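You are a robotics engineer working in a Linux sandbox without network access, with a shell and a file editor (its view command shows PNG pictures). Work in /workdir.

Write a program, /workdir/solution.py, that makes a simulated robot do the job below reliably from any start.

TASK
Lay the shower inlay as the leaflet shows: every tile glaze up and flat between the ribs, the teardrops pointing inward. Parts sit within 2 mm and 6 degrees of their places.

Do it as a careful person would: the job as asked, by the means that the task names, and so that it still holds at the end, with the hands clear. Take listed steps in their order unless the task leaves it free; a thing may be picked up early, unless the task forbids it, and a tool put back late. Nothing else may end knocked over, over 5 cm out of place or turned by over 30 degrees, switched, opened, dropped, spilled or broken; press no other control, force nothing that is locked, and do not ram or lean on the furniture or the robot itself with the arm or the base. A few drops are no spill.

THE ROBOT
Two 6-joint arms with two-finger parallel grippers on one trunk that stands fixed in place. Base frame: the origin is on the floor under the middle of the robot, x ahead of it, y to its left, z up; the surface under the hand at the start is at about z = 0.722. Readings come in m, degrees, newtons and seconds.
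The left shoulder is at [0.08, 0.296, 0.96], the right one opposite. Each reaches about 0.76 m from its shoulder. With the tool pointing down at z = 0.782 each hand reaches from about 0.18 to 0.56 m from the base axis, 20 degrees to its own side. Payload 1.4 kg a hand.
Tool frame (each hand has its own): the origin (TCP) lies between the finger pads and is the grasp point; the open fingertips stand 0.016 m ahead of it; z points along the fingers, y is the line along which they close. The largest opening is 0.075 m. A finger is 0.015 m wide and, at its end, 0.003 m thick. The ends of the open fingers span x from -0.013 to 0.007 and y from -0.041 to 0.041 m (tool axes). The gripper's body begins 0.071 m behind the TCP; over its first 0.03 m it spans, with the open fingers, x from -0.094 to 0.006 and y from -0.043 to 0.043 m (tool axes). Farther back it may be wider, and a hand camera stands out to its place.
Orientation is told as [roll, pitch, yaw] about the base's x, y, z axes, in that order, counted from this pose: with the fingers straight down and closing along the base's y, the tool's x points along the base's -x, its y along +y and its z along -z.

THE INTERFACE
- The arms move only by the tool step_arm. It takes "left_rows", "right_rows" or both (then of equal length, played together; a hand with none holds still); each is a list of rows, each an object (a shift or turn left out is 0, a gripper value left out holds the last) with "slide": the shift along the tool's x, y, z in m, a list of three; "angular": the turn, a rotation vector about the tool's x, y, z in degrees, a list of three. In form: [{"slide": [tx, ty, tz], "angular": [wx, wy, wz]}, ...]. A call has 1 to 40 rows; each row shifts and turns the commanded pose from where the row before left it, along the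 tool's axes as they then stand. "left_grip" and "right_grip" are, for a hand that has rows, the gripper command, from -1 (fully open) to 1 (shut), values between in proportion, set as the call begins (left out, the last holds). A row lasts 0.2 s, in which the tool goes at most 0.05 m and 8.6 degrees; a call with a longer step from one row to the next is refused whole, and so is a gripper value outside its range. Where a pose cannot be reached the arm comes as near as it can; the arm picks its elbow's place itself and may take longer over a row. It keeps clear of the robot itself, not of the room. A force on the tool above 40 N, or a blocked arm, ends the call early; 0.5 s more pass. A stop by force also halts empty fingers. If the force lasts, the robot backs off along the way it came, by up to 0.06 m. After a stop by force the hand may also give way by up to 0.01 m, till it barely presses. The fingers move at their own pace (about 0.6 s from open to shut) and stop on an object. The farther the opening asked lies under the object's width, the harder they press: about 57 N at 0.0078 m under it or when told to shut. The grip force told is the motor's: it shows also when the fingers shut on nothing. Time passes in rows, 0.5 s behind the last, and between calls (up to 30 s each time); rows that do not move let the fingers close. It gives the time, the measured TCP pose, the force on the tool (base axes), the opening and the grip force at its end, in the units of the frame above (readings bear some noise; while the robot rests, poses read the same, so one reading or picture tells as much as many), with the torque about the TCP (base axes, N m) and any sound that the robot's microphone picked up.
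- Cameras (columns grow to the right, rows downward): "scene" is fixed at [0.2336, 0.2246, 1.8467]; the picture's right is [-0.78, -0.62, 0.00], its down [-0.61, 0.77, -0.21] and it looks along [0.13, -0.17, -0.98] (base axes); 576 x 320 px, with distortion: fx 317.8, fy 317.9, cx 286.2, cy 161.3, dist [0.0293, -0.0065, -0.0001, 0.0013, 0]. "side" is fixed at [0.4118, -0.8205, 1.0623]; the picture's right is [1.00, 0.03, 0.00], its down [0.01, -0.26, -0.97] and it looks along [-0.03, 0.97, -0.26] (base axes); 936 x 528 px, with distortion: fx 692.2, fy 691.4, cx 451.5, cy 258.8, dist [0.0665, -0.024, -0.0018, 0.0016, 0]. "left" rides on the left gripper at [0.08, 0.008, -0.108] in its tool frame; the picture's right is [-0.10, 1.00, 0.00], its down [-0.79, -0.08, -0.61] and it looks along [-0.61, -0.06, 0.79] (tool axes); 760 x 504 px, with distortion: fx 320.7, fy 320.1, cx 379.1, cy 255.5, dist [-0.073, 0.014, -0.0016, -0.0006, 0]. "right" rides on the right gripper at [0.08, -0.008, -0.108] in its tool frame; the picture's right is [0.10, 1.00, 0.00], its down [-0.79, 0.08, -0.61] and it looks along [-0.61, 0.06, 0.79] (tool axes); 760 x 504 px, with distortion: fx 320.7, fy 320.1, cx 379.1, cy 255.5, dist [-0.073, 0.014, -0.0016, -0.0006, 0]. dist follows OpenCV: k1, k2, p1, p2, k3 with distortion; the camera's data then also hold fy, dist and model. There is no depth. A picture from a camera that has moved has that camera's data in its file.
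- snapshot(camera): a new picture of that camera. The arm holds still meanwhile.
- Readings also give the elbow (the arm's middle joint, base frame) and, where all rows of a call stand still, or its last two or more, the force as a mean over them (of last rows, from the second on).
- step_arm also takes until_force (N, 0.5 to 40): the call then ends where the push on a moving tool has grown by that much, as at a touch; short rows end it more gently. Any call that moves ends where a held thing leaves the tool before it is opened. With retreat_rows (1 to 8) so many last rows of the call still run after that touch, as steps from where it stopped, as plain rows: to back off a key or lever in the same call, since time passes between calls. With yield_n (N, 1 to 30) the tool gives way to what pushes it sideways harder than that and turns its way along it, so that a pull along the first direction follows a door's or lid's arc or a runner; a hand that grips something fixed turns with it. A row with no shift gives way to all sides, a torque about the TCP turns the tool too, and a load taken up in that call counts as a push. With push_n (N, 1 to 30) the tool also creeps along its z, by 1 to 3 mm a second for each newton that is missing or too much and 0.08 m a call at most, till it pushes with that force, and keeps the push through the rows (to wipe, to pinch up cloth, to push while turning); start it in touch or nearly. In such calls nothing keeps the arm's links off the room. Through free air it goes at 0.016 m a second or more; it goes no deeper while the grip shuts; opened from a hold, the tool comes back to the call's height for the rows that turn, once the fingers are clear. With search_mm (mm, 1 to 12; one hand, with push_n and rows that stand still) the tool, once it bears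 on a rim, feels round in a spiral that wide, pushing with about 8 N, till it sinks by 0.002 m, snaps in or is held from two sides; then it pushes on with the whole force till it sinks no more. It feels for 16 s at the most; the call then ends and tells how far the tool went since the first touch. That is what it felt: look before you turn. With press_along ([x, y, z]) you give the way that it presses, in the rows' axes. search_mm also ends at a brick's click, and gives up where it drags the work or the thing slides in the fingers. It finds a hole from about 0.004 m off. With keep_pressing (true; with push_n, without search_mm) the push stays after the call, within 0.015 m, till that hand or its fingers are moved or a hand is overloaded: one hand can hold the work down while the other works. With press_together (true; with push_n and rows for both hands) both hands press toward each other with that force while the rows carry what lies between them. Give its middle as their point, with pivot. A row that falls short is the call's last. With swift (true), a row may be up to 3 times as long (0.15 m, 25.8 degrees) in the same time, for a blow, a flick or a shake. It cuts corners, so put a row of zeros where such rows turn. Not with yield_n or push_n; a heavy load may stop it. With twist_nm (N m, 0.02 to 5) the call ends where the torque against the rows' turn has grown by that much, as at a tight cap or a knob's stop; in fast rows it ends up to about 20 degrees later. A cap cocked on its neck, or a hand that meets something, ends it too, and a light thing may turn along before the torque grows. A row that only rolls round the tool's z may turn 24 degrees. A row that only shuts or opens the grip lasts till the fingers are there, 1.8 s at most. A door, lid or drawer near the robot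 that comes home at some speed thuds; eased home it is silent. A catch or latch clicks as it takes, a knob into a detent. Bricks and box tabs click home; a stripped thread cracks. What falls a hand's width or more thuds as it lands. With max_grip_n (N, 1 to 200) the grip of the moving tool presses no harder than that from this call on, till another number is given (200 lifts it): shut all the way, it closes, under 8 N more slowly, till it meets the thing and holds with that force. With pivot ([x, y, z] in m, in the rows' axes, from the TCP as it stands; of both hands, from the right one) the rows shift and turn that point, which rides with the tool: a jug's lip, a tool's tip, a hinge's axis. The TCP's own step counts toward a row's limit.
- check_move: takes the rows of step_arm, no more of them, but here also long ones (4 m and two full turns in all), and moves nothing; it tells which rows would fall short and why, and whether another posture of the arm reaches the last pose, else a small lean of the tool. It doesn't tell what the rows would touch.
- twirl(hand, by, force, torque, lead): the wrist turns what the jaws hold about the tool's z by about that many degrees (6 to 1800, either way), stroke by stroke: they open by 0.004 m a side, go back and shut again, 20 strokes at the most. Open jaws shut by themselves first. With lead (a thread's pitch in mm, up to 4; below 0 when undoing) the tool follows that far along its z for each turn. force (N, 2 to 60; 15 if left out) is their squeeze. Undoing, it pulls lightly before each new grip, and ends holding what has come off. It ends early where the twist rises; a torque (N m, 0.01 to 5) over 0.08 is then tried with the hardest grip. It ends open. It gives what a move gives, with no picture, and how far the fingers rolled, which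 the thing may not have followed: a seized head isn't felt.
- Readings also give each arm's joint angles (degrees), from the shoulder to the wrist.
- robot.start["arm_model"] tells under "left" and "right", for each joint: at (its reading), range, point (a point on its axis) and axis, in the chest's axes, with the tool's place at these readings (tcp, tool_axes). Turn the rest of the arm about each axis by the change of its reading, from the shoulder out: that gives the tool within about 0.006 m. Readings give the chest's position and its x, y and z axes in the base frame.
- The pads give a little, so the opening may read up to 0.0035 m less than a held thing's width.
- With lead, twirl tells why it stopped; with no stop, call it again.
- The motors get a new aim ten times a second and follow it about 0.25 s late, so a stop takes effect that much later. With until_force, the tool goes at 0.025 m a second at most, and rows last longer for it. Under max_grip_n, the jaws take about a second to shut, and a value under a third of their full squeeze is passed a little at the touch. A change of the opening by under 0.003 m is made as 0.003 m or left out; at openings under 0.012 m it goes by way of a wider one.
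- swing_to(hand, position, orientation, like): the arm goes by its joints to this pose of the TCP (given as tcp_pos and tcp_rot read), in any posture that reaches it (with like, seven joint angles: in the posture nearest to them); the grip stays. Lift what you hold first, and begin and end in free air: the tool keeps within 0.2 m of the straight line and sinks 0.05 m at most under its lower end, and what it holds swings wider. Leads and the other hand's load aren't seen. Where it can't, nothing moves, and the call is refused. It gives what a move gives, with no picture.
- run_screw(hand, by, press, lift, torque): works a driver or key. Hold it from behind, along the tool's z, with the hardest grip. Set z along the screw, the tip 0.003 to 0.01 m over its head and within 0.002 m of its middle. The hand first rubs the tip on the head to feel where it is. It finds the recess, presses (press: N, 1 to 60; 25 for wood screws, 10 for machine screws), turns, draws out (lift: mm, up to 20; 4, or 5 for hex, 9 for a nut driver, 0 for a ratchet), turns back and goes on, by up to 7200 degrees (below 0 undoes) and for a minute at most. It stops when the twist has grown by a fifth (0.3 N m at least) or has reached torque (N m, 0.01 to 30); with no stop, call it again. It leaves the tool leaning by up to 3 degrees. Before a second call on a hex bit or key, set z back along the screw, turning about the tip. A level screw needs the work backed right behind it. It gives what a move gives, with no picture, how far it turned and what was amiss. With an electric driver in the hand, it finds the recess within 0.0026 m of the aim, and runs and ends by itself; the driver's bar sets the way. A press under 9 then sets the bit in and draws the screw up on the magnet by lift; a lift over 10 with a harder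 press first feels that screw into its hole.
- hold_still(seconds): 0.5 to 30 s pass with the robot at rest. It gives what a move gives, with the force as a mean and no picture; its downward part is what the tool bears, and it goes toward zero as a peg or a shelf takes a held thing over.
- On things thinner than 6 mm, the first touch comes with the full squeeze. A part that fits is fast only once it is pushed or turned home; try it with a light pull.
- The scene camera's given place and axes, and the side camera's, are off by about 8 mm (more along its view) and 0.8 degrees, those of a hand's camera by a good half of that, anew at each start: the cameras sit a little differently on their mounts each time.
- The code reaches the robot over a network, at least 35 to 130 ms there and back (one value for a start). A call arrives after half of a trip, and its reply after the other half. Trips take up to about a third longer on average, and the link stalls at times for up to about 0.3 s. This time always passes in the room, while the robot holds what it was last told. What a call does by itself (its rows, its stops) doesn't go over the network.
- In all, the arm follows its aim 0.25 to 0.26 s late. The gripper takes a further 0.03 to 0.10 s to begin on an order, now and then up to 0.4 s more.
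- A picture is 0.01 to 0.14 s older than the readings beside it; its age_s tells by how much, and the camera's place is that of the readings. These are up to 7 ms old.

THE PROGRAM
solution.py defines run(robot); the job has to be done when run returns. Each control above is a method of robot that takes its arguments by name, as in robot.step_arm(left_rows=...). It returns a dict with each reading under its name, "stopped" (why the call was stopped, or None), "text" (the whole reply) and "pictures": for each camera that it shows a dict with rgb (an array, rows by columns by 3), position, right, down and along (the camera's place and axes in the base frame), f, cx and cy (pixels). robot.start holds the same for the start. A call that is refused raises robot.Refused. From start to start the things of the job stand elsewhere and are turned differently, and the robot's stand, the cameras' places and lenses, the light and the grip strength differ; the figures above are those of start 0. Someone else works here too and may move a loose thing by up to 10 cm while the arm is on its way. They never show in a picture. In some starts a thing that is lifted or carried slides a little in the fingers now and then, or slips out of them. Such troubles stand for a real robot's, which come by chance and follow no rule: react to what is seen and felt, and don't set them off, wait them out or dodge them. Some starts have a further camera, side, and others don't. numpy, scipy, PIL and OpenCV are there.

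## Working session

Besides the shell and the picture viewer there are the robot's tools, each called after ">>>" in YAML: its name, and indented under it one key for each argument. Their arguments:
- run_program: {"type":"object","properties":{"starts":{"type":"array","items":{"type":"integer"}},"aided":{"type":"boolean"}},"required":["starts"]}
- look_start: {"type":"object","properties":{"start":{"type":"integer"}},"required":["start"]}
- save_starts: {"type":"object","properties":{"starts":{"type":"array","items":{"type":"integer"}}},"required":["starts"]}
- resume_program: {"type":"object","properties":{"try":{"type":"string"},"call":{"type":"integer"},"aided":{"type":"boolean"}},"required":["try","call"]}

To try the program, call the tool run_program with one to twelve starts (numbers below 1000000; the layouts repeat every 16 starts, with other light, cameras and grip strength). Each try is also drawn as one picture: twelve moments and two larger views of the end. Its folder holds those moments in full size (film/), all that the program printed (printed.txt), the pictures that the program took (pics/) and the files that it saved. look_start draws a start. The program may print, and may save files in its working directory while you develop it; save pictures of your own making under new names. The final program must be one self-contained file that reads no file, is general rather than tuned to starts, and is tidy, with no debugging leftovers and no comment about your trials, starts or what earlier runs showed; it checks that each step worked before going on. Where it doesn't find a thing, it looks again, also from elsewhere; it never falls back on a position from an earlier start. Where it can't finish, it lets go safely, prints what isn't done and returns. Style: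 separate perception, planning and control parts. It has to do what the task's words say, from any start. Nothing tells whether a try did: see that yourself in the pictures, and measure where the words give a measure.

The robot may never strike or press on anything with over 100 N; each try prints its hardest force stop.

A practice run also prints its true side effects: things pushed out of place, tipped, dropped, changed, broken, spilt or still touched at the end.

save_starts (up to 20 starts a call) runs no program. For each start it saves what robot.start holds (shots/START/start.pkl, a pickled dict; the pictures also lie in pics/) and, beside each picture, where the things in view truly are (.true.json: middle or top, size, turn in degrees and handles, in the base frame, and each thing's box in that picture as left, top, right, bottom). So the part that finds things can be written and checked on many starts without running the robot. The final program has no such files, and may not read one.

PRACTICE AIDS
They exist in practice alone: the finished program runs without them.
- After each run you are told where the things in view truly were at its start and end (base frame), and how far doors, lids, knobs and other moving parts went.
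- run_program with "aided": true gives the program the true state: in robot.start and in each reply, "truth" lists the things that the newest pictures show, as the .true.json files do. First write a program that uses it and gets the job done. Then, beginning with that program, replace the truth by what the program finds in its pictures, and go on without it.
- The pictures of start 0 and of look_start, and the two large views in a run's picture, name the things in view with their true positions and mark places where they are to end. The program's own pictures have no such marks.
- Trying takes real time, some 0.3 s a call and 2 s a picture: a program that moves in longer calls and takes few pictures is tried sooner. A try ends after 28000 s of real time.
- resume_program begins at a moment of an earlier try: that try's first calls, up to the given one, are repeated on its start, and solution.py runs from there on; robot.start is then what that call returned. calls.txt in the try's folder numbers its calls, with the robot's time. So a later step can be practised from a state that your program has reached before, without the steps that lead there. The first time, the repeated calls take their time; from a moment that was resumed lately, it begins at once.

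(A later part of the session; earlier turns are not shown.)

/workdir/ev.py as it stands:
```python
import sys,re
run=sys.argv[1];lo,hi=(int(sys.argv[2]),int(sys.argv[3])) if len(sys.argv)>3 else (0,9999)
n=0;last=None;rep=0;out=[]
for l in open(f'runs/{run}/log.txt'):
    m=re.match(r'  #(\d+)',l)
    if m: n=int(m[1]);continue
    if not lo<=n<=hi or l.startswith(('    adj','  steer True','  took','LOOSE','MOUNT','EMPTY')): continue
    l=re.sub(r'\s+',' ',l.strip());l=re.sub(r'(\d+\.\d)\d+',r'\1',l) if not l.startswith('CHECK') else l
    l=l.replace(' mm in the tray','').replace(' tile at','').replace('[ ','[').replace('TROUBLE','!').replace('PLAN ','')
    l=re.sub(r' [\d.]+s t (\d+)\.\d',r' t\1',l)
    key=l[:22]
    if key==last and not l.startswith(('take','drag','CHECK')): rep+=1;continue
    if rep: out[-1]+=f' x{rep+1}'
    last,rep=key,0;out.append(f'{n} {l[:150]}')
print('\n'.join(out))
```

```bash
cd /workdir && cat src/40_detect.py; cat src/42_strays.py
```

```text
# ======================================================================================
# Perception: finding things
# ======================================================================================

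class TopView:
    """A view redrawn as seen from above on a level plane; rows run along x, columns along y."""

    def __init__(self, view, height, step, radius=0.42):
        camera = view.camera()
        above = camera[2, 3] - height
        radius = min(radius, 2.6 * above)
        self.height, self.step, self.corner = height, step, camera[:2, 3] - radius
        line = np.arange(0, 2 * radius, step, dtype=np.float32) - np.float32(radius)
        x, y = np.meshgrid(line, line, indexing="ij")
        sight = np.stack([x, y, np.full_like(x, -above)], -1) @ camera[:3, :3].astype(np.float32)
        pixels = view.project(sight)
        self.valid = view.is_free(pixels) & (sight[..., 2] > 0.02) & (np.hypot(x, y) < radius)
        self.rgb = pick_pixels(cv2.GaussianBlur(view.rgb, (0, 0), 0.8), pixels).astype(np.float32)
        self.tints = tints(self.rgb) - view.wood

    def point(self, cell):
        return self.corner + np.asarray(cell) * self.step

    def cell(self, point):
        return (np.asarray(point)[..., :2] - self.corner) / self.step


def disc(diameter):
    return cv2.getStructuringElement(cv2.MORPH_ELLIPSE, (diameter, diameter))


def tray_stencil(yaw, scale, step):
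    half, fine = int(0.17 / step), 4
    image = np.zeros(((2 * half + 1) * fine,) * 2, np.float32)
    for solid in TRAY_MODEL.solids:
        if solid.edges:
            cells = (solid.corners @ attitude(yaw).T)[:, 1::-1] * scale / step + half + 0.5
            cv2.fillConvexPoly(image, cv2.convexHull((cells * fine).astype(np.int32)), 1.0)
    image = cv2.resize(image, None, fx=1 / fine, fy=1 / fine, interpolation=cv2.INTER_AREA)
    image = cv2.GaussianBlur(image, (0, 0), 1.0)
    return unit((image - image.mean()).ravel()).reshape(image.shape)


def guess_trays(view):
    """Likely poses of the tray, from the thin coloured lines of its ribs and rim."""
    top = TopView(view, FLOOR + RIDGE, MM)
    tones = top.rgb @ OPPONENT.T
    lines = cv2.morphologyEx(norm(tones[..., 1:]), cv2.MORPH_TOPHAT, disc(11))
    lines = np.minimum(lines, 30) * cv2.erode(top.valid.astype(np.uint8), disc(7))
    lines = cv2.resize(lines, None, fx=0.5, fy=0.5, interpolation=cv2.INTER_AREA)
    margin = int(0.17 / (2 * MM))
    lines = np.pad(cv2.GaussianBlur(lines, (0, 0), 1.0), margin)
    eye, guesses = view.camera()[:3, 3], []
    for yaw, scale in itertools.product(np.arange(-90, 90, 4.5) * DEG, (0.94, 1, 1.06)):
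        match = cv2.matchTemplate(lines, tray_stencil(yaw, scale, 2 * MM), cv2.TM_CCORR)
        cell = np.array(np.unravel_index(match.argmax(), match.shape))
        middle = eye + (np.r_[top.point(2 * cell + 0.5), FLOOR] - eye) / scale
        guesses.append((match.max(), flat(*middle, yaw)))
    return [where for _, where in sorted(guesses, key=lambda guess: -guess[0])[:4]]


def peaks(merit, floor, apart):
    best = (merit > floor) & (merit == cv2.dilate(merit, np.ones((apart, apart))))
    cells = np.argwhere(best)
    return cells[np.argsort(-merit[best])][:14]


def guess_tiles(top):
    """Shapes and rough poses of patches that have a tile's size and lie on bare wood."""
    tint = top.tints
    unlike = np.clip((norm(tint[..., :2]) - 0.08) / 0.1, 0, 1)
    unlike = np.maximum(unlike, np.clip((-tint[..., 2] - 0.7) / 0.3, 0, 1)) * top.valid

    def share(image, kernel):
        kernel = kernel.astype(np.float32) / kernel.sum()
        seen = cv2.filter2D(top.valid.astype(np.float32), -1, kernel, borderType=0)
        total = cv2.filter2D(image.astype(np.float32), -1, kernel, borderType=0)
        return total / np.maximum(seen, 1e-3), seen

    guesses = []
    for shape, bright in (("octagon", 0), ("dot", 1)):
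        size = SIZES[shape][0]
        line = np.arange(-int(0.9 * size / top.step) - 3, int(0.9 * size / top.step) + 4) * top.step
        radius = np.hypot(*np.meshgrid(line, line))
        ring = (radius > 0.55 * size + 4 * MM) & (radius < 0.55 * size + 12 * MM)
        inside, seen = share(unlike, radius < 0.5 * size)
        merit = (inside - share(unlike, ring)[0]) * (seen > 0.7)
        guesses += [(shape, top.point(cell), None) for cell in peaks(merit, 0.42, 13)]
    green = ((tint[..., 0] < -0.3) & (tint[..., 1] < 0.1 - 0.25 * tint[..., 0]) & top.valid)
    count, labels, stats, _ = cv2.connectedComponentsWithStats(green.astype(np.uint8))
    for label in np.flatnonzero(stats[:, cv2.CC_STAT_AREA] * top.step ** 2 > 600 * MM ** 2):
        points = top.point(np.argwhere(labels == label))
        axes = np.linalg.svd(points - points.mean(0), full_matrices=False)[2]
        low, high = np.percentile(points @ axes.T, (0.3, 99.7), axis=0)
        length, width = high - low
        if width < 24 * MM and 55 * MM < length < 250 * MM:
            guesses.append(("strip", (low + high) / 2 @ axes, np.arctan2(axes[0, 1], axes[0, 0])))
    return guesses


def face_tints(view, tile, points):
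    """The tints at points of a tile's glaze, and which of these points show."""
    return view.tints_at(apply(tile.pose, np.c_[points, np.full(len(points), tile.height)]))


def circle(radius, count=48):
    angle = np.linspace(0, 2 * np.pi, count, endpoint=False)
    return radius * np.c_[np.cos(angle), np.sin(angle)]


def glaze_kind(view, tile):
    """Which glaze a tile has, by its tint beside the wood's; glare only makes it paler."""
    points = circle(5 * MM if tile.shape == "dot" else 0.41 * tile.width) * [tile.length / tile.width, 1]
    tint, shows = face_tints(view, tile, points)
    if shows.mean() < (0.15 if tile.shape == "strip" else 0.4):
        return None
    redder, bluer, lighter = np.median(tint[shows], axis=0)
    if tile.shape == "strip":
        return "green" if redder < -0.15 and bluer < 0.18 else None
    if tile.shape == "dot":
        if bluer < -0.1 and lighter > -0.4:
            return "yellow"
        return "black" if -0.35 < redder < 0.05 and 0.08 < bluer < 0.55 and lighter < 0.1 else None
    if redder > 0.05:
        return "red"
    if bluer > 0.5 or drop_heading(view, tile) is not None:
        return "blue"
    return "white" if lighter > 0 and bluer > 0.1 and shows.mean() > 0.6 else None


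def drop_heading(view, tile):
    """The turn from a blue tile's x to its teardrop's tip, or None where that is unclear."""
    points = np.concatenate([circle(radius) for radius in np.arange(4, 23, 2) * MM])
    tint, shows = face_tints(view, tile, points)
    if shows.mean() < 0.6:
        return None
    turns, matches = np.arange(8) * 45 * DEG, []
    for turn in turns:
        x, y = (points[shows] @ attitude(turn)[:2, :2]).T / MM
        drop = (np.hypot(x + 8.5, y) < 12) | ((x > -4) & (np.abs(y) < 0.445 * (21 - x)))
        matches.append(np.corrcoef(drop, -tint[shows, 1])[0, 1])
    second, best = np.sort(matches)[-2:]
    return turns[np.argmax(matches)] if best > max(0.7, second + 0.1) else None


def outline_yaw(view, tile):
    """The turn about the vertical at which the glaze's outline meets the strongest edges."""
    rim = side_points(tile.shape, 7, 0.4 * MM).reshape(-1, 2)
    turns = np.arange(12) / 12 * 2 * np.pi / SYMMETRY[tile.shape]
    merits = []
    for turn in turns:
        frame = tile.pose @ flat(0, 0, tile.height, turn)
        sides = [view.pixels_of(apply(frame, np.c_[rim + side * unit(rim), 0 * rim[:, 0]]))
                 for side in (-1.2 * MM, 1.2 * MM)]
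        inner, outer = pick_pixels(view.tones, np.array(sides))
        merits.append((norm(inner - outer) * view.is_free(sides[1])).sum())
    return turns[np.argmax(merits)]


def lies_on_wood(view, tile):
    """Whether enough of the tile shows, with bare wood on every side that shows."""
    rim, least = side_points(tile.shape, 10), {"dot": 0.8, "octagon": 0.5, "strip": 0.15}[tile.shape]
    if face_tints(view, tile, rim.reshape(-1, 2))[1].mean() < least:
        return False
    bare = []
    for side in rim:
        around = prism(side + 13 * MM * unit(side.mean(0)), 0, tile.height)
        tint, shows = view.tints_at(apply(tile.pose, around))
        like = (norm(tint[:, :2]) < 0.16).reshape(2, -1).any(0)[shows.reshape(2, -1).all(0)]
        bare.append(like.mean() if len(like) > 2 else 1.0)
    return min(bare[1::2]) > 0.3 if tile.shape == "strip" else np.mean(bare) > 0.4


def slide_to_end(view, tile):
    """How far along its length a strip has to slide to meet its ends, or None if neither shows."""
    half, beyond = round(tile.length / 2 / MM), 7
    line = np.arange(-3 * half, 3 * half + 1) * MM
    tint, shows = face_tints(view, tile, np.c_[line, 0 * line])
    glazed = np.clip((-tint[:, 0] - 0.2) / 0.05, -1, 1) * shows
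    window = np.pad(np.ones(2 * half + 1), beyond, constant_values=-1)
    best = np.argmax(np.correlate(glazed, window, "valid"))
    covered = glazed[best:best + len(window)] * window
    ends = covered[:2 * beyond].mean(), covered[-2 * beyond:].mean()
    return line[best + beyond + half] if max(ends) > 0.55 and min(ends) > -0.1 else None


def find_tiles(view, tray):
    """The tiles that lie on the table in this view."""
    top = TopView(view, TABLE + 10 * MM, 2 * MM)
    eye, tiles = view.camera()[:3, 3], []
    for shape, point, yaw in guess_tiles(top):
        height = SIZES[shape][2]
        seen_at = 0.8 * height if yaw is None else height
        point = point + (eye[:2] - point) * (seen_at - 10 * MM) / (eye[2] - TABLE - 10 * MM)
        where = flat(*point, TABLE, yaw or 0.0)
        if (np.abs(invert(tray.pose) @ where)[:2, 3] < OUTER + 4 * MM).all():
            continue
        sample = {"strip": "green", "octagon": "white", "dot": "black"}[shape]
        tile = Tile(sample, where, spread(0.3, 10, 4, 0.3))
        fit(view, [tile], reaches=(5, 3), hold_camera=True)
        slide, turn = (0, outline_yaw(view, tile)) if yaw is None else (slide_to_end(view, tile), 0.0)
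        if slide is None:
            continue
        tile.pose = tile.pose @ flat(slide, 0, 0, turn)
        fit(view, [tile], reaches=(3, 2), hold_camera=True)
        least = 0.72 if shape == "dot" else 0.86
        if tile.score < least or tile.seen < 10 or not lies_on_wood(view, tile):
            continue
        tile.kind = glaze_kind(view, tile)
        turn = drop_heading(view, tile) if tile.kind == "blue" else 0.0
        if tile.kind and turn is not None:
            tile.model, tile.pose = TILE_MODELS[tile.kind], tile.pose @ flat(0, 0, 0, turn)
            tiles.append(tile)
    kept = []
    for tile in sorted(tiles, key=lambda tile: (tile.shape == "dot", -tile.score)):
        if all(gap_between(tile.footprint(), other.footprint()) > -5 * MM for other in kept):
            kept.append(tile)
    return kept


# ======================================================================================
# Perception: tiles that lie on other things
# ======================================================================================

def surface(bodies, points):
    """The height of the uppermost thing at each point of the table."""
    far = 100.0
    above = pose(np.diag([1.0, -1, -1]), (0, 0, far))
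    depth = first_hits(solids_of(bodies, above), points[:, :2] * [1, -1] / (far - TABLE))[1]
    return np.maximum(far - depth, TABLE)


def lay_on(tile, bodies):
    """The pose in which a tile, let down where it is, comes to rest on these bodies."""
    underside = np.r_[face_grid(tile.shape, 0.9 * MM)[0], side_points(tile.shape, 50).reshape(-1, 2)]
    centre, along = tile.pose[:2, 3], tile.pose[:3, 0]
    where = flat(*centre, TABLE, np.arctan2(along[1], along[0]))
    for _ in range(2):
        points = carry_outline(where, underside)
        points = np.c_[points - centre, surface(bodies, points)]
        planes = ConvexHull(np.r_[points, [[0, 0, 0]]]).equations
        planes = planes[planes[:, 2] > 0.5]
        heights = -planes[:, 3] / planes[:, 2]
        up = planes[heights.argmin(), :3]
        side = unit(np.cross(up, along))
        where = pose(np.c_[np.cross(side, up), side, up], (*centre, heights.min()))
    return where


def misfits(view, guesses, bodies):
    """How badly each guess at a tile, and last no tile at all, explains the colours round its edge.

    Each guess splits the picture by what should show where; the right one leaves the parts most
    even. The figures are zero if the tile is out of view.
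    """
    first, camera = guesses[0], view.camera()
    spots, inside = face_grid(first.shape, (0.5 if first.shape == "dot" else 0.7) * MM, 5 * MM)
    spots = spots[inside < 5 * MM]
    points = apply(first.pose, np.c_[spots, np.full(len(spots), first.height)])
    tint, shows = view.tints_at(points)
    if shows.mean() < 0.25:
        return np.zeros(len(guesses) + 1)
    tint, rays = tint[shows], apply(invert(camera), points[shows])
    rays, solids = rays[:, :2] / rays[:, 2:], solids_of(bodies, camera)
    hit, depth = first_hits(solids, rays)
    behind, splits = materials_of(solids, hit), []
    for guess in guesses:
        own = solids_of([guess], camera)
        hit, near = first_hits(own, rays)
        splits.append(np.where(near < depth, np.where(hit == 1, -1, materials_of(own, hit)), behind))

    def unevenness(part):
        scatter = (np.abs(part - np.median(part, axis=0)).sum(0) + 1) / (len(part) + 5)
        return len(part) * np.log(scatter + [0.02, 0.02, 0.05]).sum()

    return np.array([sum(unevenness(tint[split == label]) for label in np.unique(split))
                     for split in splits + [behind]]) / len(spots)


class Seating:
    """Gathers from pictures whether a tile sits in its place, has just missed it or is not there."""

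    def __init__(self, kind, place, bodies):
        outline = tile_outline(SHAPES[kind])
        lever = norm(outline - np.roll(outline, 1, axis=0)).max() / 2

        def near(miss, shifts):
            changes = [shift(*way) for way in circle(miss, shifts)]
            changes += [flat(0, 0, 0, s * miss / lever) for s in (-1, 1)]
            return [Tile(kind, place @ change) for change in changes]

        self.place = place
        self.seated = [Tile(kind, place)] + near(0.5 * MM, 4)
        self.missed = [tile.twin(lay_on(tile, self._round(bodies)))
                       for tile in near(2.2 * MM, 8) + near(4.5 * MM, 8)]
        self.misfits, self.scores, self.turns, self.headings = 0.0, [], [], []

    def _round(self, bodies):
        return [body for body in bodies if norm((body.pose - self.place)[:2, 3]) > 8 * MM]

    def _nearest_miss(self):
        return self.missed[self.misfits[len(self.seated):-1].argmin()]

    def weigh(self, view):
        bodies = self._round(view.bodies)
        self.misfits += misfits(view, self.seated + self.missed, bodies) * view.on_tray
        tile = self.seated[0] if self.lead() > -0.12 else self._nearest_miss()
        tile = tile.twin(spread=spread(0.5, 6, 0.6, 0.4))
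        fit(view, [tile], bodies, reaches=(4, 3, 2.5, 2), hold_camera=True)
        if view.on_tray and tile.seen >= 12:
            self.scores.append(tile.score)
            self.turns.append(angles_of(invert(self.place) @ tile.pose)[0])
            self.headings.append(drop_heading(view, tile) if tile.kind == "blue" else None)

    def lead(self):
        """By how much a seated tile explains the pictures better than one that missed."""
        return self.misfits[len(self.seated):-1].min() - self.misfits[:len(self.seated)].min()

    def perched(self, least):
        """The tile as it rests on a rib, or None if it is square in its pocket with this lead."""
        turn = np.median(self.turns or [0.0])
        if self.lead() > -0.2 and abs(turn) > 3.7 * DEG:
            return self.seated[0].twin(self.place @ flat(0, 0, 2 * MM, turn))
        return self._nearest_miss() if self.lead() < least else None

    def is_there(self):
        return max(self.scores, default=0) > 0.5 and self.misfits[-1] > self.misfits[:-1].min() + 0.2

    def is_plain(self):
        return self.is_there() and not self.perched(0.15) and not self.wrong_turn()

    def wrong_turn(self):
        """By how much a teardrop points astray."""
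        return Counter(turn for turn in self.headings + [0.0] if turn is not None).most_common(1)[0][0]


def unexpected(view, top, materials):
    """For each cell: how much better its colour suits these materials than what should be there."""
    camera, palette = view.camera(), tints(np.array(list(COLOURS.values())))
    palette -= palette[MATERIALS.index("wood")]
    cells = np.argwhere(top.valid)
    rays = apply(invert(camera), np.c_[top.point(cells), np.full(len(cells), top.height)])
    solids, tint = solids_of(view.bodies, camera), top.tints[top.valid]
    known = materials_of(solids, first_hits(solids, rays[:, :2] / rays[:, 2:])[0])
    for material in np.flatnonzero(np.bincount(known) > 400):
        palette[material] = np.median(tint[known == material], axis=0)
    distances = norm((tint[:, None] - palette) * [1, 1, 0.4])
    nearest = distances[:, [MATERIALS.index(material) for material in materials]].min(1)
    evidence = np.zeros(top.valid.shape, np.float32)
    evidence[top.valid] = np.clip((distances[np.arange(len(known)), known] - nearest) / 0.12, -1, 1)
    return evidence


def guess_strays(view, top, kind, fallen):
    """Rough poses, on the top view's plane, of patches that have a tile's size and colour."""
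    shape = SHAPES[kind]
    evidence = unexpected(view, top, ["bare", "band"] if fallen else [kind])
    reach = int(SIZES[shape][0] / 2 / top.step) + 6
    cells = np.mgrid[-reach:reach + 1, -reach:reach + 1].transpose(1, 2, 0) * top.step
    yaws, merits = np.arange(60 if shape == "strip" else 1) * 3 * DEG, []
    for yaw in yaws:
        inside = depth_inside(tile_outline(shape), cells @ attitude(yaw)[:2, :2])
        face, ring = inside > 0, (inside < -3 * MM) & (inside > -9 * MM)
        merits.append(cv2.filter2D(evidence, -1, face / face.sum(), borderType=0)
                      - cv2.filter2D(np.maximum(evidence, 0), -1, ring / ring.sum(), borderType=0) / 2)
    merit, best = np.max(merits, axis=0), np.argmax(merits, axis=0)
    return [flat(*top.point(cell), top.height, yaws[best[tuple(cell)]])
            for cell in peaks(merit, 0.12, 15)[:3 if shape == "strip" else 6]]


def settle(view, tile):
    """Let a tile down on the things under it while its top keeps its place in the picture."""
    eye, top = view.camera()[:3, 3], apply(tile.pose, (0, 0, tile.height))
    for _ in range(2):
        tile.pose = lay_on(tile, view.bodies)
        now = apply(tile.pose, (0, 0, tile.height))
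        tile.pose = shift(*(eye + (top - eye) * (eye - now)[2] / (eye - top)[2] - now)) @ tile.pose


def fit_stray(view, tile):
    """Fit a tile that lies on other things, from a rough pose; gives how much it explains."""
    for reaches, deviation in (((7, 5, 4, 3), spread(2, 5, 4, 0.5)), ((4, 3, 2, 2), spread(2, 3, 2, 0.7))):
        settle(view, tile)
        tile.spread = deviation
        if tile.shape != "strip":
            tile.pose = tile.pose @ flat(0, 0, 0, outline_yaw(view, tile))
        fit(view, [tile], view.bodies, reaches=reaches, hold_camera=True)
    return np.diff(misfits(view, [tile], view.bodies))[0]


def find_stray(view, kind):
    """A tile of this kind that lies on the tray, on other tiles or on its side, or None."""
    top, found = TopView(view, FLOOR + 16 * MM, 2 * MM, radius=0.3), []
    strip = SHAPES[kind] == "strip"
    for fallen in (False, True)[:1 + strip]:
        for where, turn in itertools.product(guess_strays(view, top, kind, fallen), (0, np.pi)[:1 + fallen]):
            tile = Tile(kind, where, fallen=fallen)
            tile.pose = where @ flat(0, 0, -tile.height, turn)
            gain = fit_stray(view, tile)
            heading = drop_heading(view, tile) if kind == "blue" else 0.0
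            if (tile.score > (0.8 if strip else 0.72) and gain > 0.15 and share_in_view(view, tile) > 0.7
                    and heading is not None and (glaze_kind(view, tile) == kind) != fallen):
                tile.pose = tile.pose @ flat(0, 0, 0, heading)
                found.append((gain + tile.score, tile))
    return max(found, key=lambda pair: pair[0], default=(0, None))[1]
```

```bash
cd /workdir && cat c4.py; echo ------; cat c5.py; echo ------; cat c6.py; echo -----; cat ed.py; cat build.py; ls
```

```text
# zoom on the near end of a held strip with model edges
from show import *
ims=[]
for a in sys.argv[1:]:
    run,ns=a.split(':');L=load(run if '_' in run else '020_start'+run)
    for n in map(int,ns.split(',')):
        e=L[n];v=mkview(e);T=e['load'][1];end=np.sign((invert(T)@v.camera())[0,3])
        tip=apply(T,(end*.1125,0,.012));c=v.pixels_of(tip);h=45;k=190/h
        M=np.array([[1/k,0,c[0]-h],[0,1/k,c[1]-h]])
        im=cv2.warpAffine(v.rgb,M,(380,380),flags=cv2.INTER_CUBIC|cv2.WARP_INVERSE_MAP)
        bodies=[Tile('green',T),Body(TRAY_MODEL,e['tray'])];E=Edges(v,bodies,[])
        for q,o in zip((v.project(E.points)-c+h)*k,E.owner): cv2.circle(im,tuple(np.round(q).astype(int)),1,(255,0,0) if o==0 else (0,255,255),-1)
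        for zz in (0,.0143):
            for yy in (-.0071,.0071):
                q=(v.pixels_of(apply(T,(end*.1125,yy,zz)))-c+h)*k;cv2.drawMarker(im,tuple(np.round(q).astype(int)),(255,0,255),cv2.MARKER_CROSS,9,1)
        r=apply(invert(e['tray'])@T,(end*.1125,0,0))/MM
        cv2.putText(im,f'{run}:{n} {r.round(1)}',(4,14),0,.45,(255,255,0),1);ims.append(im)
c=4
while len(ims)%c: ims.append(ims[0]*0)
cv2.imwrite('tmp/v.png',np.vstack([np.hstack(ims[i:i+c]) for i in range(0,len(ims),c)])[...,::-1])
------
from show import *
import re
for run in sys.argv[1].split(','):
    run='020_start'+run if len(run)<4 else run;L=load(run);txt=open(f'runs/{run}/log.txt').read()
    lag={int(m[2]):np.array(m[1].split(),float) for m in re.finditer(r'lag \[([^\]]*)\] F [^\n]*\n  #(\d+)',txt)}
    line='';prev=None;cnt=0
    for n,e in enumerate(L[:int(sys.argv[2])]):
        if not(e['load'] and e['load'][0]=='green'):
            if line: print(line);line=''
            continue
        T=e['load'][1];g=invert(e['hand'])@T;end=np.sign(invert(g)[0,3]);R=invert(e['tray'])@T
        r=apply(R,(end*.1125,0,0))/MM;far=apply(R,(-end*.1125,0,0))/MM
        if abs(abs(r[0])-94)>8 or r[2]>10: continue
        if not line:
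            f=invert(g)[:3,3]/MM;line=f'{run[9:]}:{n} {e["side"][0]} lean{np.degrees(np.arcsin(g[2,0]*end)):.0f} f({abs(f[0]):.0f},{f[2]:.1f}) roll{np.degrees(R[2,1]):.0f}:';cnt=0
        cnt+=1
        if cnt<=7: line+=f' ({abs(r[0])-94.1:+.1f} {abs(r[1]):.1f} {r[2]:.1f}|{far[2]:.0f} L{-lag.get(n,np.zeros(3))[1]*np.sign(r[1]):.0f})'
    if line: print(line)
------
# free-depth fit of the held strip (glaze + biscuit edges)
from show import *
import core
def full_model():
    return Model([Solid(prism(tile_outline('strip'),0,.0143),'bare',True),Solid(prism(tile_outline('strip',.35*MM),.0143,.016),'green')])
M=full_model()
for a in sys.argv[1:]:
    run,ns=a.split(':');L=load('020_start'+run);s=f'{run}:'
    for n in map(int,ns.split(',')):
        e=L[n];v=mkview(e);T=e['load'][1];end=np.sign((invert(T)@v.camera())[0,3])
        t=Tile('green',T,spread(2,1,4,4));t.model=M
        fit(v,[t],[Body(TRAY_MODEL,e['tray'])],reaches=(3,2,2,2),hold_camera=True)
        d=(apply(invert(T)@t.pose,(end*.1125,0,0))-(end*.1125,0,0))/MM
        far=apply(invert(T)@t.pose,(-end*.1125,0,0))[2]/MM
        # free camera fit on the tray
        v.covariance=np.diag(np.r_[[2*DEG]*3,[8*MM]*3]**2);c0=v.camera();tr=Body(TRAY_MODEL,e['tray']);fit(v,[tr],[Tile('green',T)],reaches=(3,2,2,2))
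        tip=apply(T,(end*.1125,0,0));dc=(apply(v.camera()@invert(c0),tip)-tip)/MM
        s+=f' [{n} out{d[0]*end:+.1f} up{d[2]:+.1f} far{far:+.1f} sc{t.score:.2f} | cam y{dc[1]:+.1f} z{dc[2]:+.1f}]'
    print(s)
-----
def sub(path,a,b):
    path='/workdir/'+path if path.startswith(('src/','dev_')) else '/workdir/src/'+path
    s=open(path).read(); assert s.count(a)==1,(path,a,s.count(a)); open(path,'w').write(s.replace(a,b))
def cut(path,a,b,new):
    """replace from a (inclusive) up to b (exclusive)"""
    path='/workdir/'+path if path.startswith(('src/','dev_')) else '/workdir/src/'+path
    s=open(path).read(); assert s.count(a)==1,(path,a,s.count(a)); i=s.index(a); j=len(s) if b is None else s.index(b,i+1)
    open(path,'w').write(s[:i]+new+s[j:])
import glob,sys
parts=sorted(glob.glob('/workdir/src/[0-9]*.py'))
code=''.join(open(p).read() for p in parts).rstrip()+'\n'
open('/workdir/core.py','w').write(code)
for extra in sys.argv[1:]:
    if extra!='final': code+='\n\n'+open(extra).read()
if len(sys.argv)>1: open('/workdir/solution.py','w').write(code)
if len(sys.argv)>1:
    import runpy
    print('run' in runpy.run_path('/workdir/solution.py'),len(code.split('\n')),'lines')
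a1.py
a2.py
a3.py
a4.py
a5.py
a6.py
a7.py
a8.py
b1.py
b2.py
b3.py
b4.py
b5.py
base.py
build.py
c1.py
c2.py
c3.py
c4.py
c5.py
c6.py
core.py
dev_a.py
dev_b.py
dev_c.py
dev_common.py
dev_d.py
dev_e.py
dev_f.py
dev_g.py
dev_survey.py
e1.py
e2.py
ed.py
ends.py
ev.py
fitlib.py
geo.py
kin.py
pics
plot.py
runs
shots
show.py
solution.py
src
src_012
src_018
start0
t1.py
t10.py
t11.py
t2.py
t3.py
t3b.py
t4.py
t5.py
t6.py
t7.py
t8.py
t9.py
tmp
u1.py
u10.py
u2.py
u3.py
u4.py
u5.py
u6.py
u7.py
u8.py
u9.py
v1.py
v2.py
v3.py
v4.py
w1.py
w2.py
w3.py
w4.py
w5.py
w6.py
w7.py
w8.py
w9.py
x1.py
y1.py
y2.py
y3.py
y4.py
y5.py
z1.py
z2.py
z3.py
z4.py
z5.py
```

```bash
cd /workdir && python c5.py 30,31,32,33,34,35,36,37,38,39,40,41 75
```

```text
30:22 l lean-16 f(52,11.4) roll-0: (-0.9 108.9 4.2|18 L-1) (+0.4 113.4 1.8|16 L2) (-0.9 113.7 1.7|7 L3) (-1.0 113.7 2.2|0 L3)
30:34 l lean19 f(81,11.5) roll-8: (+0.7 108.6 6.0|19 L-3) (+0.8 108.2 5.1|19 L-2) (+0.6 107.9 5.4|24 L3) (+0.7 108.7 5.3|25 L7) (+0.7 108.7 5.3|24 L10) (+0.6 108.7 5.3|22 L14) (+0.7 108.7 5.2|23 L17)
31:21 r lean5 f(64,13.0) roll-0: (-0.5 108.1 5.1|20 L-2) (-0.5 108.3 2.6|18 L-2) (-0.8 111.2 -0.2|18 L2) (-0.6 111.6 4.1|20 L2) (-0.7 111.9 2.2|4 L2)
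31:44 l lean21 f(79,7.2) roll12: (+0.0 108.4 5.1|21 L-4) (-0.2 109.4 3.2|24 L2) (+0.1 109.6 4.3|23 L5) (+0.3 109.7 4.0|21 L7) (+0.3 109.6 4.0|22 L10) (+0.3 109.6 4.0|22 L13) (+0.4 109.8 4.7|20 L14)
32:18 l lean-15 f(53,10.1) roll0: (-0.0 108.7 4.0|22 L0) (-0.3 112.7 1.1|22 L3) (-0.2 112.9 0.6|16 L4) (-0.2 113.5 2.1|2 L3)
32:29 l lean10 f(80,6.5) roll0: (-0.0 108.8 3.2|20 L-2) (-0.0 110.7 1.6|24 L4) (+0.1 110.9 2.4|20 L5) (+0.2 111.0 2.4|18 L7) (+0.3 111.0 2.0|18 L9) (+0.3 110.8 1.3|19 L11) (+0.3 110.8 0.9|18 L13)
33:16 l lean1 f(50,13.1) roll-0: (-1.2 107.9 4.7|18 L0) (-0.8 108.3 2.3|16 L-0) (-1.0 111.9 -0.9|17 L3) (-0.7 112.2 2.5|18 L4) (-0.6 112.7 2.1|4 L3)
33:43 r lean20 f(76,9.1) roll-12: (+0.4 108.4 5.3|18 L-2) (-0.1 112.7 3.1|18 L0) (+1.4 112.8 5.5|21 L-0) (+0.5 112.6 3.4|20 L0) (+0.9 113.1 8.3|10 L1) (+0.9 113.0 8.0|10 L0) (-0.2 108.8 4.6|20 L-3)
34:17 l lean-5 f(50,9.3) roll0: (+0.1 109.3 4.5|16 L-1) (+0.2 112.8 1.1|15 L4) (+0.5 113.4 1.1|5 L3)
34:28 r lean0 f(49,10.9) roll-0: (-0.2 107.8 5.5|19 L-0) (+0.1 108.3 3.1|16 L-1) (-0.2 111.9 -0.5|16 L3) (+0.2 112.1 2.0|19 L3) (-0.6 113.1 3.9|4 L3) (+0.0 113.0 1.8|2 L3)
35:19 l lean-5 f(50,10.0) roll0: (-0.7 108.7 3.1|17 L-0) (-0.0 113.2 1.3|18 L2) (-0.1 113.8 1.3|2 L2)
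35:28 r lean6 f(64,10.5) roll-0: (-0.2 108.8 4.5|19 L-1) (+0.2 111.1 2.9|22 L4) (+0.2 111.2 2.5|19 L6) (+0.2 111.1 1.5|19 L8) (+0.3 111.1 1.5|19 L9) (+0.3 111.0 1.0|18 L11) (+0.3 111.1 1.1|18 L12)
36:16 l lean-10 f(50,10.1) roll-0: (-1.5 108.4 4.2|18 L0) (+0.3 113.2 2.6|16 L2) (-0.2 113.5 1.1|5 L2)
36:31 r lean-0 f(51,9.4) roll-0: (-1.0 108.5 4.0|17 L1) (+0.5 112.5 0.6|16 L3) (-0.2 112.9 -0.2|4 L4)
37:15 l lean11 f(62,10.7) roll0: (-0.4 107.1 7.3|18 L-3) (-0.2 106.9 7.5|20 L-3) (-0.1 106.6 7.5|22 L-2) (-1.0 108.8 3.5|18 L-3) (-0.8 111.3 1.2|21 L2) (-0.9 111.5 1.8|18 L3) (-0.9 111.5 1.7|18 L4)
37:36 r lean16 f(81,6.5) roll0: (+0.5 109.0 4.0|18 L-5) (-0.3 111.2 1.2|20 L0) (-0.3 111.1 1.1|18 L2) (+0.5 111.3 2.0|19 L3) (+0.6 111.3 1.9|19 L4) (+0.6 111.2 1.7|19 L5) (+0.8 111.3 2.0|19 L6)
38:14 l lean20 f(92,8.1) roll8: (+0.2 107.2 5.1|20 L-2) (+0.2 112.2 4.7|21 L0) (+0.1 112.2 4.6|21 L0) (+0.8 112.1 4.4|21 L1) (-0.4 112.4 0.7|5 L1)
38:37 r lean6 f(21,8.1) roll-0: (+1.7 120.6 7.3|29 L-2) (-0.7 107.5 -0.8|29 L-3) (-0.3 107.9 3.5|21 L-2) (-0.7 114.7 0.9|19 L-1) (-0.5 106.2 1.8|27 L-1) (-0.7 108.9 5.0|23 L-3) (-0.7 107.6 3.4|19 L-3)
39:29 l lean15 f(80,6.8) roll-0: (-0.3 108.6 4.0|19 L-3) (-0.3 109.4 2.8|25 L4) (-0.8 109.5 2.6|21 L6) (-1.0 109.9 3.2|18 L8) (-1.3 110.1 3.6|20 L10) (-0.7 110.4 4.0|21 L10) (-0.6 110.4 4.2|20 L10)
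40:22 r lean0 f(50,9.2) roll0: (-0.8 109.1 3.1|16 L0) (-0.4 112.1 -0.6|15 L4) (+0.3 112.5 3.8|19 L3) (-0.5 112.9 1.9|4 L3)
40:46 l lean5 f(65,10.6) roll-8: (-1.0 109.5 4.4|18 L0) (-1.5 111.2 2.0|21 L5) (-1.1 114.7 9.4|14 L7) (-0.1 114.1 3.9|15 L7) (+0.1 114.4 4.0|7 L7) (+0.2 114.3 3.9|5 L7) (+0.2 114.4 3.9|4 L7)
41:19 r lean-5 f(51,9.9) roll-0: (-1.0 108.0 3.8|18 L-1) (+0.0 111.9 1.5|19 L2) (-0.6 112.3 1.2|4 L2)
41:28 l lean-5 f(51,9.6) roll0: (-0.3 109.3 3.3|17 L-0) (+0.1 112.6 0.7|17 L2) (+0.1 112.6 0.7|17 L2) (+0.1 113.4 5.7|9 L3) (+0.1 113.4 1.5|-1 L1)
```

```bash
cd /workdir && python ev.py 020_start38 0 120; echo; sed -n '/#22 /,/#30 /p' runs/020_start38/log.txt | cut -c1-230
```

```text
8 TRAY 0.5 0.1 -1.2 missing set() looks 9
8 take green left 6.0 [699.8 294.0 722. ] [-1.1 -0. 0. ] grasp [-0. 20. 0.] [-91.7 0. 9.5] 27.2 green (94, 0) t108
20 CHECK green (94, 0) 0 filled 19 2 seated +0.14/0.79 +0.58/1.65 [0.99 1. ] [-0. 0.]
20 drag green right 6.4 [719.5 -147.5 722. ] [-97.9 -0. 0. ] spot [-0.7 12.0 17.7] att [-77.2 -0. 40. ] way [-77.9 -45. ] None t88
23 STRAY green [155.0 -343.5 -12.2] [73.6 -0.2 -1.0] 1.0 loose 24
24 take green right 2.7 [649.4 -190.4 722.1] [72.4 -0.2 -1.0] grasp [-0. 10. -8.] [-78.2 -0.1 8.5] 27.2 green (-94, 0) t191
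26 ! the tile is not where it was
26 take green right 3.5 [654.1 -183.3 722. ] [72.5 -0. 0. ] grasp [-0. -0. -15.] [-80.6 -0.5 7.5] 27.2 green (-94, 0) t208
26 !! play right stopped in row 4 (right hand): the force on the tool passed its limit at 40 N (the readings are from after the stop); the commanded pose
26 ! the right hand did not get there
26 take green right 3.9 [654.1 -183.3 722. ] [72.5 -0. 0. ] grasp [-0. 5. -15.] [-64.3 -0.5 7.5] 23.2 green (-94, 0) t210
26 !! play right stopped in row 4 (right hand): the force on the tool passed its limit at 40 N (the readings are from after the stop); the commanded pose
26 ! the right hand did not get there
26 take green right 3.5 [654.1 -183.3 722. ] [72.5 -0. 0. ] grasp [-0. 5. -15.] [-79.3 -0.5 7.5] 27.2 green (-94, 0) t212
40 steer False z 13.0 err [-7.0 5.4 0.1] [0.0 -0.8 -0.0]
40 ! the tile did not come to its place
50 steer False z 4.0 err [-1.7 0.6 10.0] [-0.1 -4.2 -0.4]
50 ! the tile did not come to its place
60 steer False z 1.2 err [-2.9 -0.9 6.8] [-0.2 -0.2 -0.0]
60 ! the tile did not come to its place
63 take green right 2.0 [626.6 -293.3 722. ] [0.0 -0. 0. ] grasp [-0. 5. 0.] [-64.3 0. 9.5] 27.2 green (-94, 0) t310
77 steer False z 13.0 err [-8.7 -4.5 3.7] [0.0 0.7 -0.1]
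77 ! the tile did not come to its place
89 steer False z 1.7 err [-3.3 -0.6 4.0] [-0.3 -0.5 -0.4]
89 ! the tile did not come to its place
97 steer False z 2.2 err [-1.5 -0.8 3.2 ] [-0.0 -0.1 -0.1]
97 ! the tile did not come to its place
101 take green right 1.8 [511.0 -292.7 722. ] [-45.8 -0. 0. ] grasp [-0. 5. 0.] [-64.3 0. 9.5] 27.2 green (-94, 0) t408
118 steer False z 1.7 err [-1.5 -0.2 2.6] [-0.4 0.6 -0.1 ]
118 ! the tile did not come to its place

  #22 r sure10 s6 d[-0.   -0.69 -0.04 -0.26  0.96  3.78] z28.9 e33
    adjust [-0.1   0.42 -0.17  4.24 -2.58 -7.15] lag [-0.84  1.64  1.63] F [-4.4 -0.4  1. ]
  #23 r sure10 s1 d[-0.11  0.03 -0.08 -0.83  0.11 -0.76] z22.5 e30
    adjust [ -0.     0.01   0.     0.04   0.13 -11.92] lag [0.52 1.11 4.05] F [ 1.1 -0.2  1.2]
    adjust [ -0.48   0.4   -0.04 -83.05 -53.37  -3.79] lag [6.21 4.09 8.92] F [3.  0.8 0.4]
    adjust [ 0.03 -0.05  0.    5.13  3.15 15.45] lag [-0.88  0.86 -0.47] F [ 1.   0.3 -1.4]
STRAY green [ 155.07 -343.57  -12.28] [73.68 -0.26 -1.04] 1.00 loose 24
  #24 r sure10 s0 d[-0.15  0.   -0.06  0.25 -0.05 -0.75] z51.5 e72 loose 19 missing 
PLAN take green right 2.76 [ 649.46 -190.45  722.12] [72.46 -0.26 -1.04] grasp [-0. 10. -8.] [-78.2  -0.1   8.5] 27.2 green tile at (-94, 0) mm in the tray 0.1s t 191.7
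  #25 r sure11 s8 d[ 0.04  0.34  0.14 -3.02  2.06  0.85] z56.4 e23 loose 19 missing 
  #26 r sure11 s30 d[-0.12  0.35  0.65 -3.43  0.6  -0.24] z22.3 e15
TROUBLE the tile is not where it was
PLAN take green right 3.55 [ 654.16 -183.35  722.  ] [72.59 -0.    0.  ] grasp [ -0.  -0. -15.] [-80.6  -0.5   7.5] 27.2 green tile at (-94, 0) mm in the tray 0.1s t 208.0
  !! play right stopped in row 4 (right hand): the force on the tool passed its limit at 40 N (the readings are from after the stop); the commanded pose is now the measured one [] [ 629.67 -268.75  761.01] [ 3.7  1.2 -0.1]
TROUBLE the right hand did not get there
PLAN take green right 3.97 [ 654.16 -183.35  722.  ] [72.59 -0.    0.  ] grasp [ -0.   5. -15.] [-64.3  -0.5   7.5] 23.2 green tile at (-94, 0) mm in the tray 0.1s t 210.3
  !! play right stopped in row 4 (right hand): the force on the tool passed its limit at 40 N (the readings are from after the stop); the commanded pose is now the measured one [] [ 614.39 -269.68  760.53] [-4.2 -0.9 -3.9]
TROUBLE the right hand did not get there
PLAN take green right 3.57 [ 654.16 -183.35  722.  ] [72.59 -0.    0.  ] grasp [ -0.   5. -15.] [-79.3  -0.5   7.5] 27.2 green tile at (-94, 0) mm in the tray 0.1s t 212.8
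  #27 r sure11 s17 d[ 0.18  0.09 -0.69  1.08 -1.47  0.62] z57.6 e34 loose 19 missing 
  #28 r sure11 s7 d[ 0.03  0.12 -0.29  0.52 -0.17  1.03] z29.8 e39
    adjust [ -0.38   1.63   0.12  -3.57  -1.45 -22.29] lag [4.58 1.39 7.37] F [-3.4 -0.9 -0.4]
  #29 r sure11 s3 d[ 0.12  0.19 -0.   -0.04  0.32  0.84] z8.0 e37
  took 13.7 42.4 grip [ 78.8    0.   -14.99] [ 0.01 -4.87 -0.09]
  #30 r sure11 s5 d[-0.13 -0.17  0.17  0.05  1.13  0.13] z46.3 e42 load 0.69/56 g[ 64.91   0.57 -13.48][ 0.1  -4.97 -0.15] w13.7
```

```bash
cd /workdir && sed -n '/#30 /,/#50 /p' runs/020_start38/log.txt | sed 's/  */ /g; s/\[ /[/g' | cut -c1-190
```

```text
 #30 r sure11 s5 d[-0.13 -0.17 0.17 0.05 1.13 0.13] z46.3 e42 load 0.69/56 g[64.91 0.57 -13.48][0.1 -4.97 -0.15] w13.7
 adjust [0.46 2.07 -0.14 -2.77 14.55 -9.47] lag [5.37 -2.38 0.81] F [-1.6 -3.4 -0.2]
 #31 r sure11 s3 d[-0.03 0.02 -0.07 0.93 0.11 0.17] z36.3 e34 load 0.80/63 g[54.3 0.46 -10.36][0.49 -7.28 -0.02] w13.7
 adjust [2.29 0.39 -0.41 -2.99 11.87 -3.36] lag [4.83 -2.45 0.62] F [-1.4 -2.4 -1.6]
 #32 r sure11 s1 d[-0.12 0.12 -0.03 0.01 -0.04 0.21] z32.2 e33 load 0.97/89 g[46.21 0.45 -10.04][0.5 -7.26 0. ] w13.7
 adjust [-0. -0. -0.32 0.2 8.65 0. ] lag [4.27 -3.58 -0.49] F [0.6 1.1 -0.5]
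 #33 r sure11 s1 d[-0.06 0.13 -0.05 -0.09 0.13 -0.05] z30.5 e29 load 0.93/112 g[40.59 0.46 -9.2 ][0.87 -7.47 0.1 ] w13.7
 adjust [-0. 0. -0.24 0.38 7.41 2.78] lag [4.88 -2.42 0.83] F [-2.1 -4.1 -0.6]
 #34 r sure11 s3 d[0.04 0.12 0.02 -0.15 -0.23 0.95] z35.0 e22 load 0.91/122 g[33.19 0.46 -10.04][0.7 -7.24 0.06] w13.7
 adjust [-0. 0. 0.21 -0.13 6.89 -0. ] lag [4.85 -2.24 0.93] F [-2.6 -2.2 -0.7]
 #35 r sure11 s7 d[-0.01 0.14 0.02 -0.74 -0.22 0.56] z35.1 e17 load 0.55/129 g[29.54 0.28 -9.86][0.6 -7.96 0.14] w13.7
 adjust [0.61 -0.07 -0.03 1.32 5.74 0.87] lag [4.57 -2.77 0.25] F [-1.3 -3. -1.7]
 #36 r sure11 s1 d[-0.07 0.14 0.05 -0.06 -0.26 0.22] z35.8 e18 load 0.54/97 g[29.54 0.28 -9.86][0.6 -7.96 0.14] w13.7
 adjust [-0. 0. -0.1 2.19 3.64 0. ] lag [4.55 -2.46 0.19] F [-1.2 -3.1 -0.8]
 #37 r sure11 s1 d[-0.01 0.14 -0.04 0.01 0.11 0.39] z36.5 e17 load 0.59/98 g[20.26 0.26 -10.28][0.62 -5.93 0.13] w13.7
 adjust [-1.41 0.13 -0.13 2.63 11.8 3.21] lag [3.9 -3.12 -1.38] F [3.5 4.4 -2.2]
 #38 r sure11 s7 d[0.07 0.12 0.01 -0.15 0.59 0.05] z37.1 e19 load 0.49/134 g[17.92 0.3 -8.61][0.44 -9.5 0.11] w13.7
 adjust [3.09 -0.38 0.25 10.64 15.61 0.35] lag [4.07 -2.06 -0.36] F [-1.8 -1.9 -1.1]
 #39 r sure11 s10 d[-0.13 0.17 0.24 -2.49 0.64 0.18] z37.8 e16 load 0.38/127 g[17.92 0.3 -8.61][0.44 -9.5 0.11] w13.7
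 adjust [0. -0. 0.16 5.54 4.56 -0. ] lag [3.48 -3.52 -2.01] F [2.2 2.7 -1.6]
 #40 r sure11 s4 d[-0.14 0.21 0.1 -1.11 0.4 -0.62] z35.8 e17 load 0.41/127 g[17.92 0.3 -8.61][0.44 -9.5 0.11] w13.7
 steer False z 13.0 err [-7.01 5.4 0.17] [0.05 -0.82 -0.07]
TROUBLE the tile did not come to its place
 #41 r sure11 s2 d[-0. 0.29 0.02 0. -0.28 -0.16] z48.0 e36 load 0.39/127 g[17.92 0.3 -8.61][0.44 -9.5 0.11] w13.7
 adjust [0.08 1.04 0.06 -3.43 2.78 -9.17] lag [3.86 -3.93 0.18] F [0.2 -1.3 -0.7]
 #42 r sure11 s2 d[-0.08 0.13 -0.01 0.24 -0.38 0.18] z39.5 e35 load 0.45/127 g[18.72 0.6 -8.39][0.52 -9.57 0.09] w13.7
 adjust [0.31 0.49 -0.03 -1.86 0.74 0.49] lag [3.24 -4.02 -0.55] F [1.7 3.6 -0.8]
 #43 r sure11 s1 d[-0.16 0.23 0. -0.71 0.27 -0.53] z38.9 e35 load 0.77/131 g[18.03 0.41 -8.59][0.82 -9.24 0.12] w13.7
 steer True z 14.0 err [-0.99 0.13 0.67] [0.45 -0.02 0.02]
 adjust [-0. 0. -0.31 0.39 0.72 -10.05] lag [3.42 -3.24 0.59] F [-1.6 -1.6 -0.3]
 #44 r sure11 s1 d[-0.05 0.18 0.02 -0.33 0.28 0.45] z30.7 e35 load 0.75/131 g[17.87 0.44 -8.8 ][0.54 -5.81 0.02] w13.7
 adjust [-3.34 0.1 -0.13 -0.13 0.25 -0.87] lag [3.12 -1.96 -0.12] F [-3.2 -5.9 -1.6]
 #45 r sure11 s3 d[0.01 0.03 -0.06 0.44 0.35 0.66] z30.2 e24 load 0.69/131 g[17.87 0.44 -8.8 ][0.54 -5.81 0.02] w13.7
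 steer True z 4.0 err [0.6 0.02 -0.52] [-0.07 0.48 -0.09]
 adjust [-0.07 -0.02 -0.01 -0.19 -9.99 -0.3 ] lag [4.5 -0.58 -1.01] F [1.5 4.3 -0.7]
 #46 r sure11 s8 d[-0.06 0.14 0.23 -1.87 1.51 -0.48] z28.0 e31 load 0.81/131 g[17.68 0.14 -8.93][0.57 -5.57 0.05] w13.7
 adjust [-1.09 0.23 -0.33 0.14 1.34 1.15] lag [3.48 -0.83 0.44] F [1.3 1.5 -1.1]
 #47 r sure11 s3 d[-0.03 0.2 -0.1 1.16 -0.68 -0.01] z31.1 e26 load 0.71/131 g[26.6 0.37 -8.72][0.32 -2.76 -0.1 ] w13.7
 adjust [-2.74 0.13 -0.02 -0.39 -5.92 -4.05] lag [2.55 -2.04 0.14] F [3.4 3.9 -0.1]
 #48 r sure11 s3 d[0.02 0.14 -0.03 0.38 0.36 0.42] z28.0 e23 load 0.88/129 g[28. 0.26 -7.52][0.8 -9.85 0.18] w13.7
 adjust [6.29 -0.49 0.37 1.39 -0.32 -3.74] lag [2.79 -4.68 5.31] F [0.5 3.6 7.3]
 #49 r sure11 s16 d[-0.14 -0. 0.2 -2.33 0.54 1.35] z29.1 e42 load 0.74/124 g[28. 0.26 -7.52][0.8 -9.85 0.18] w13.7
 adjust [1.22 0.28 0.28 0.87 -0.17 -4.77] lag [2.53 -4.09 6.48] F [-0.9 1.8 7.8]
 #50 r sure11 s7 d[0.01 0.05 0.07 -0.91 0.82 1.25] z26.0 e44 load 0.75/124 g[24.39 0.45 -7.04][1. -14.01 0.25] w13.7
```

```bash
cd /workdir && python show.py 020_start38 30,31,36,40,66,77 f
```

```text
(no output)
```

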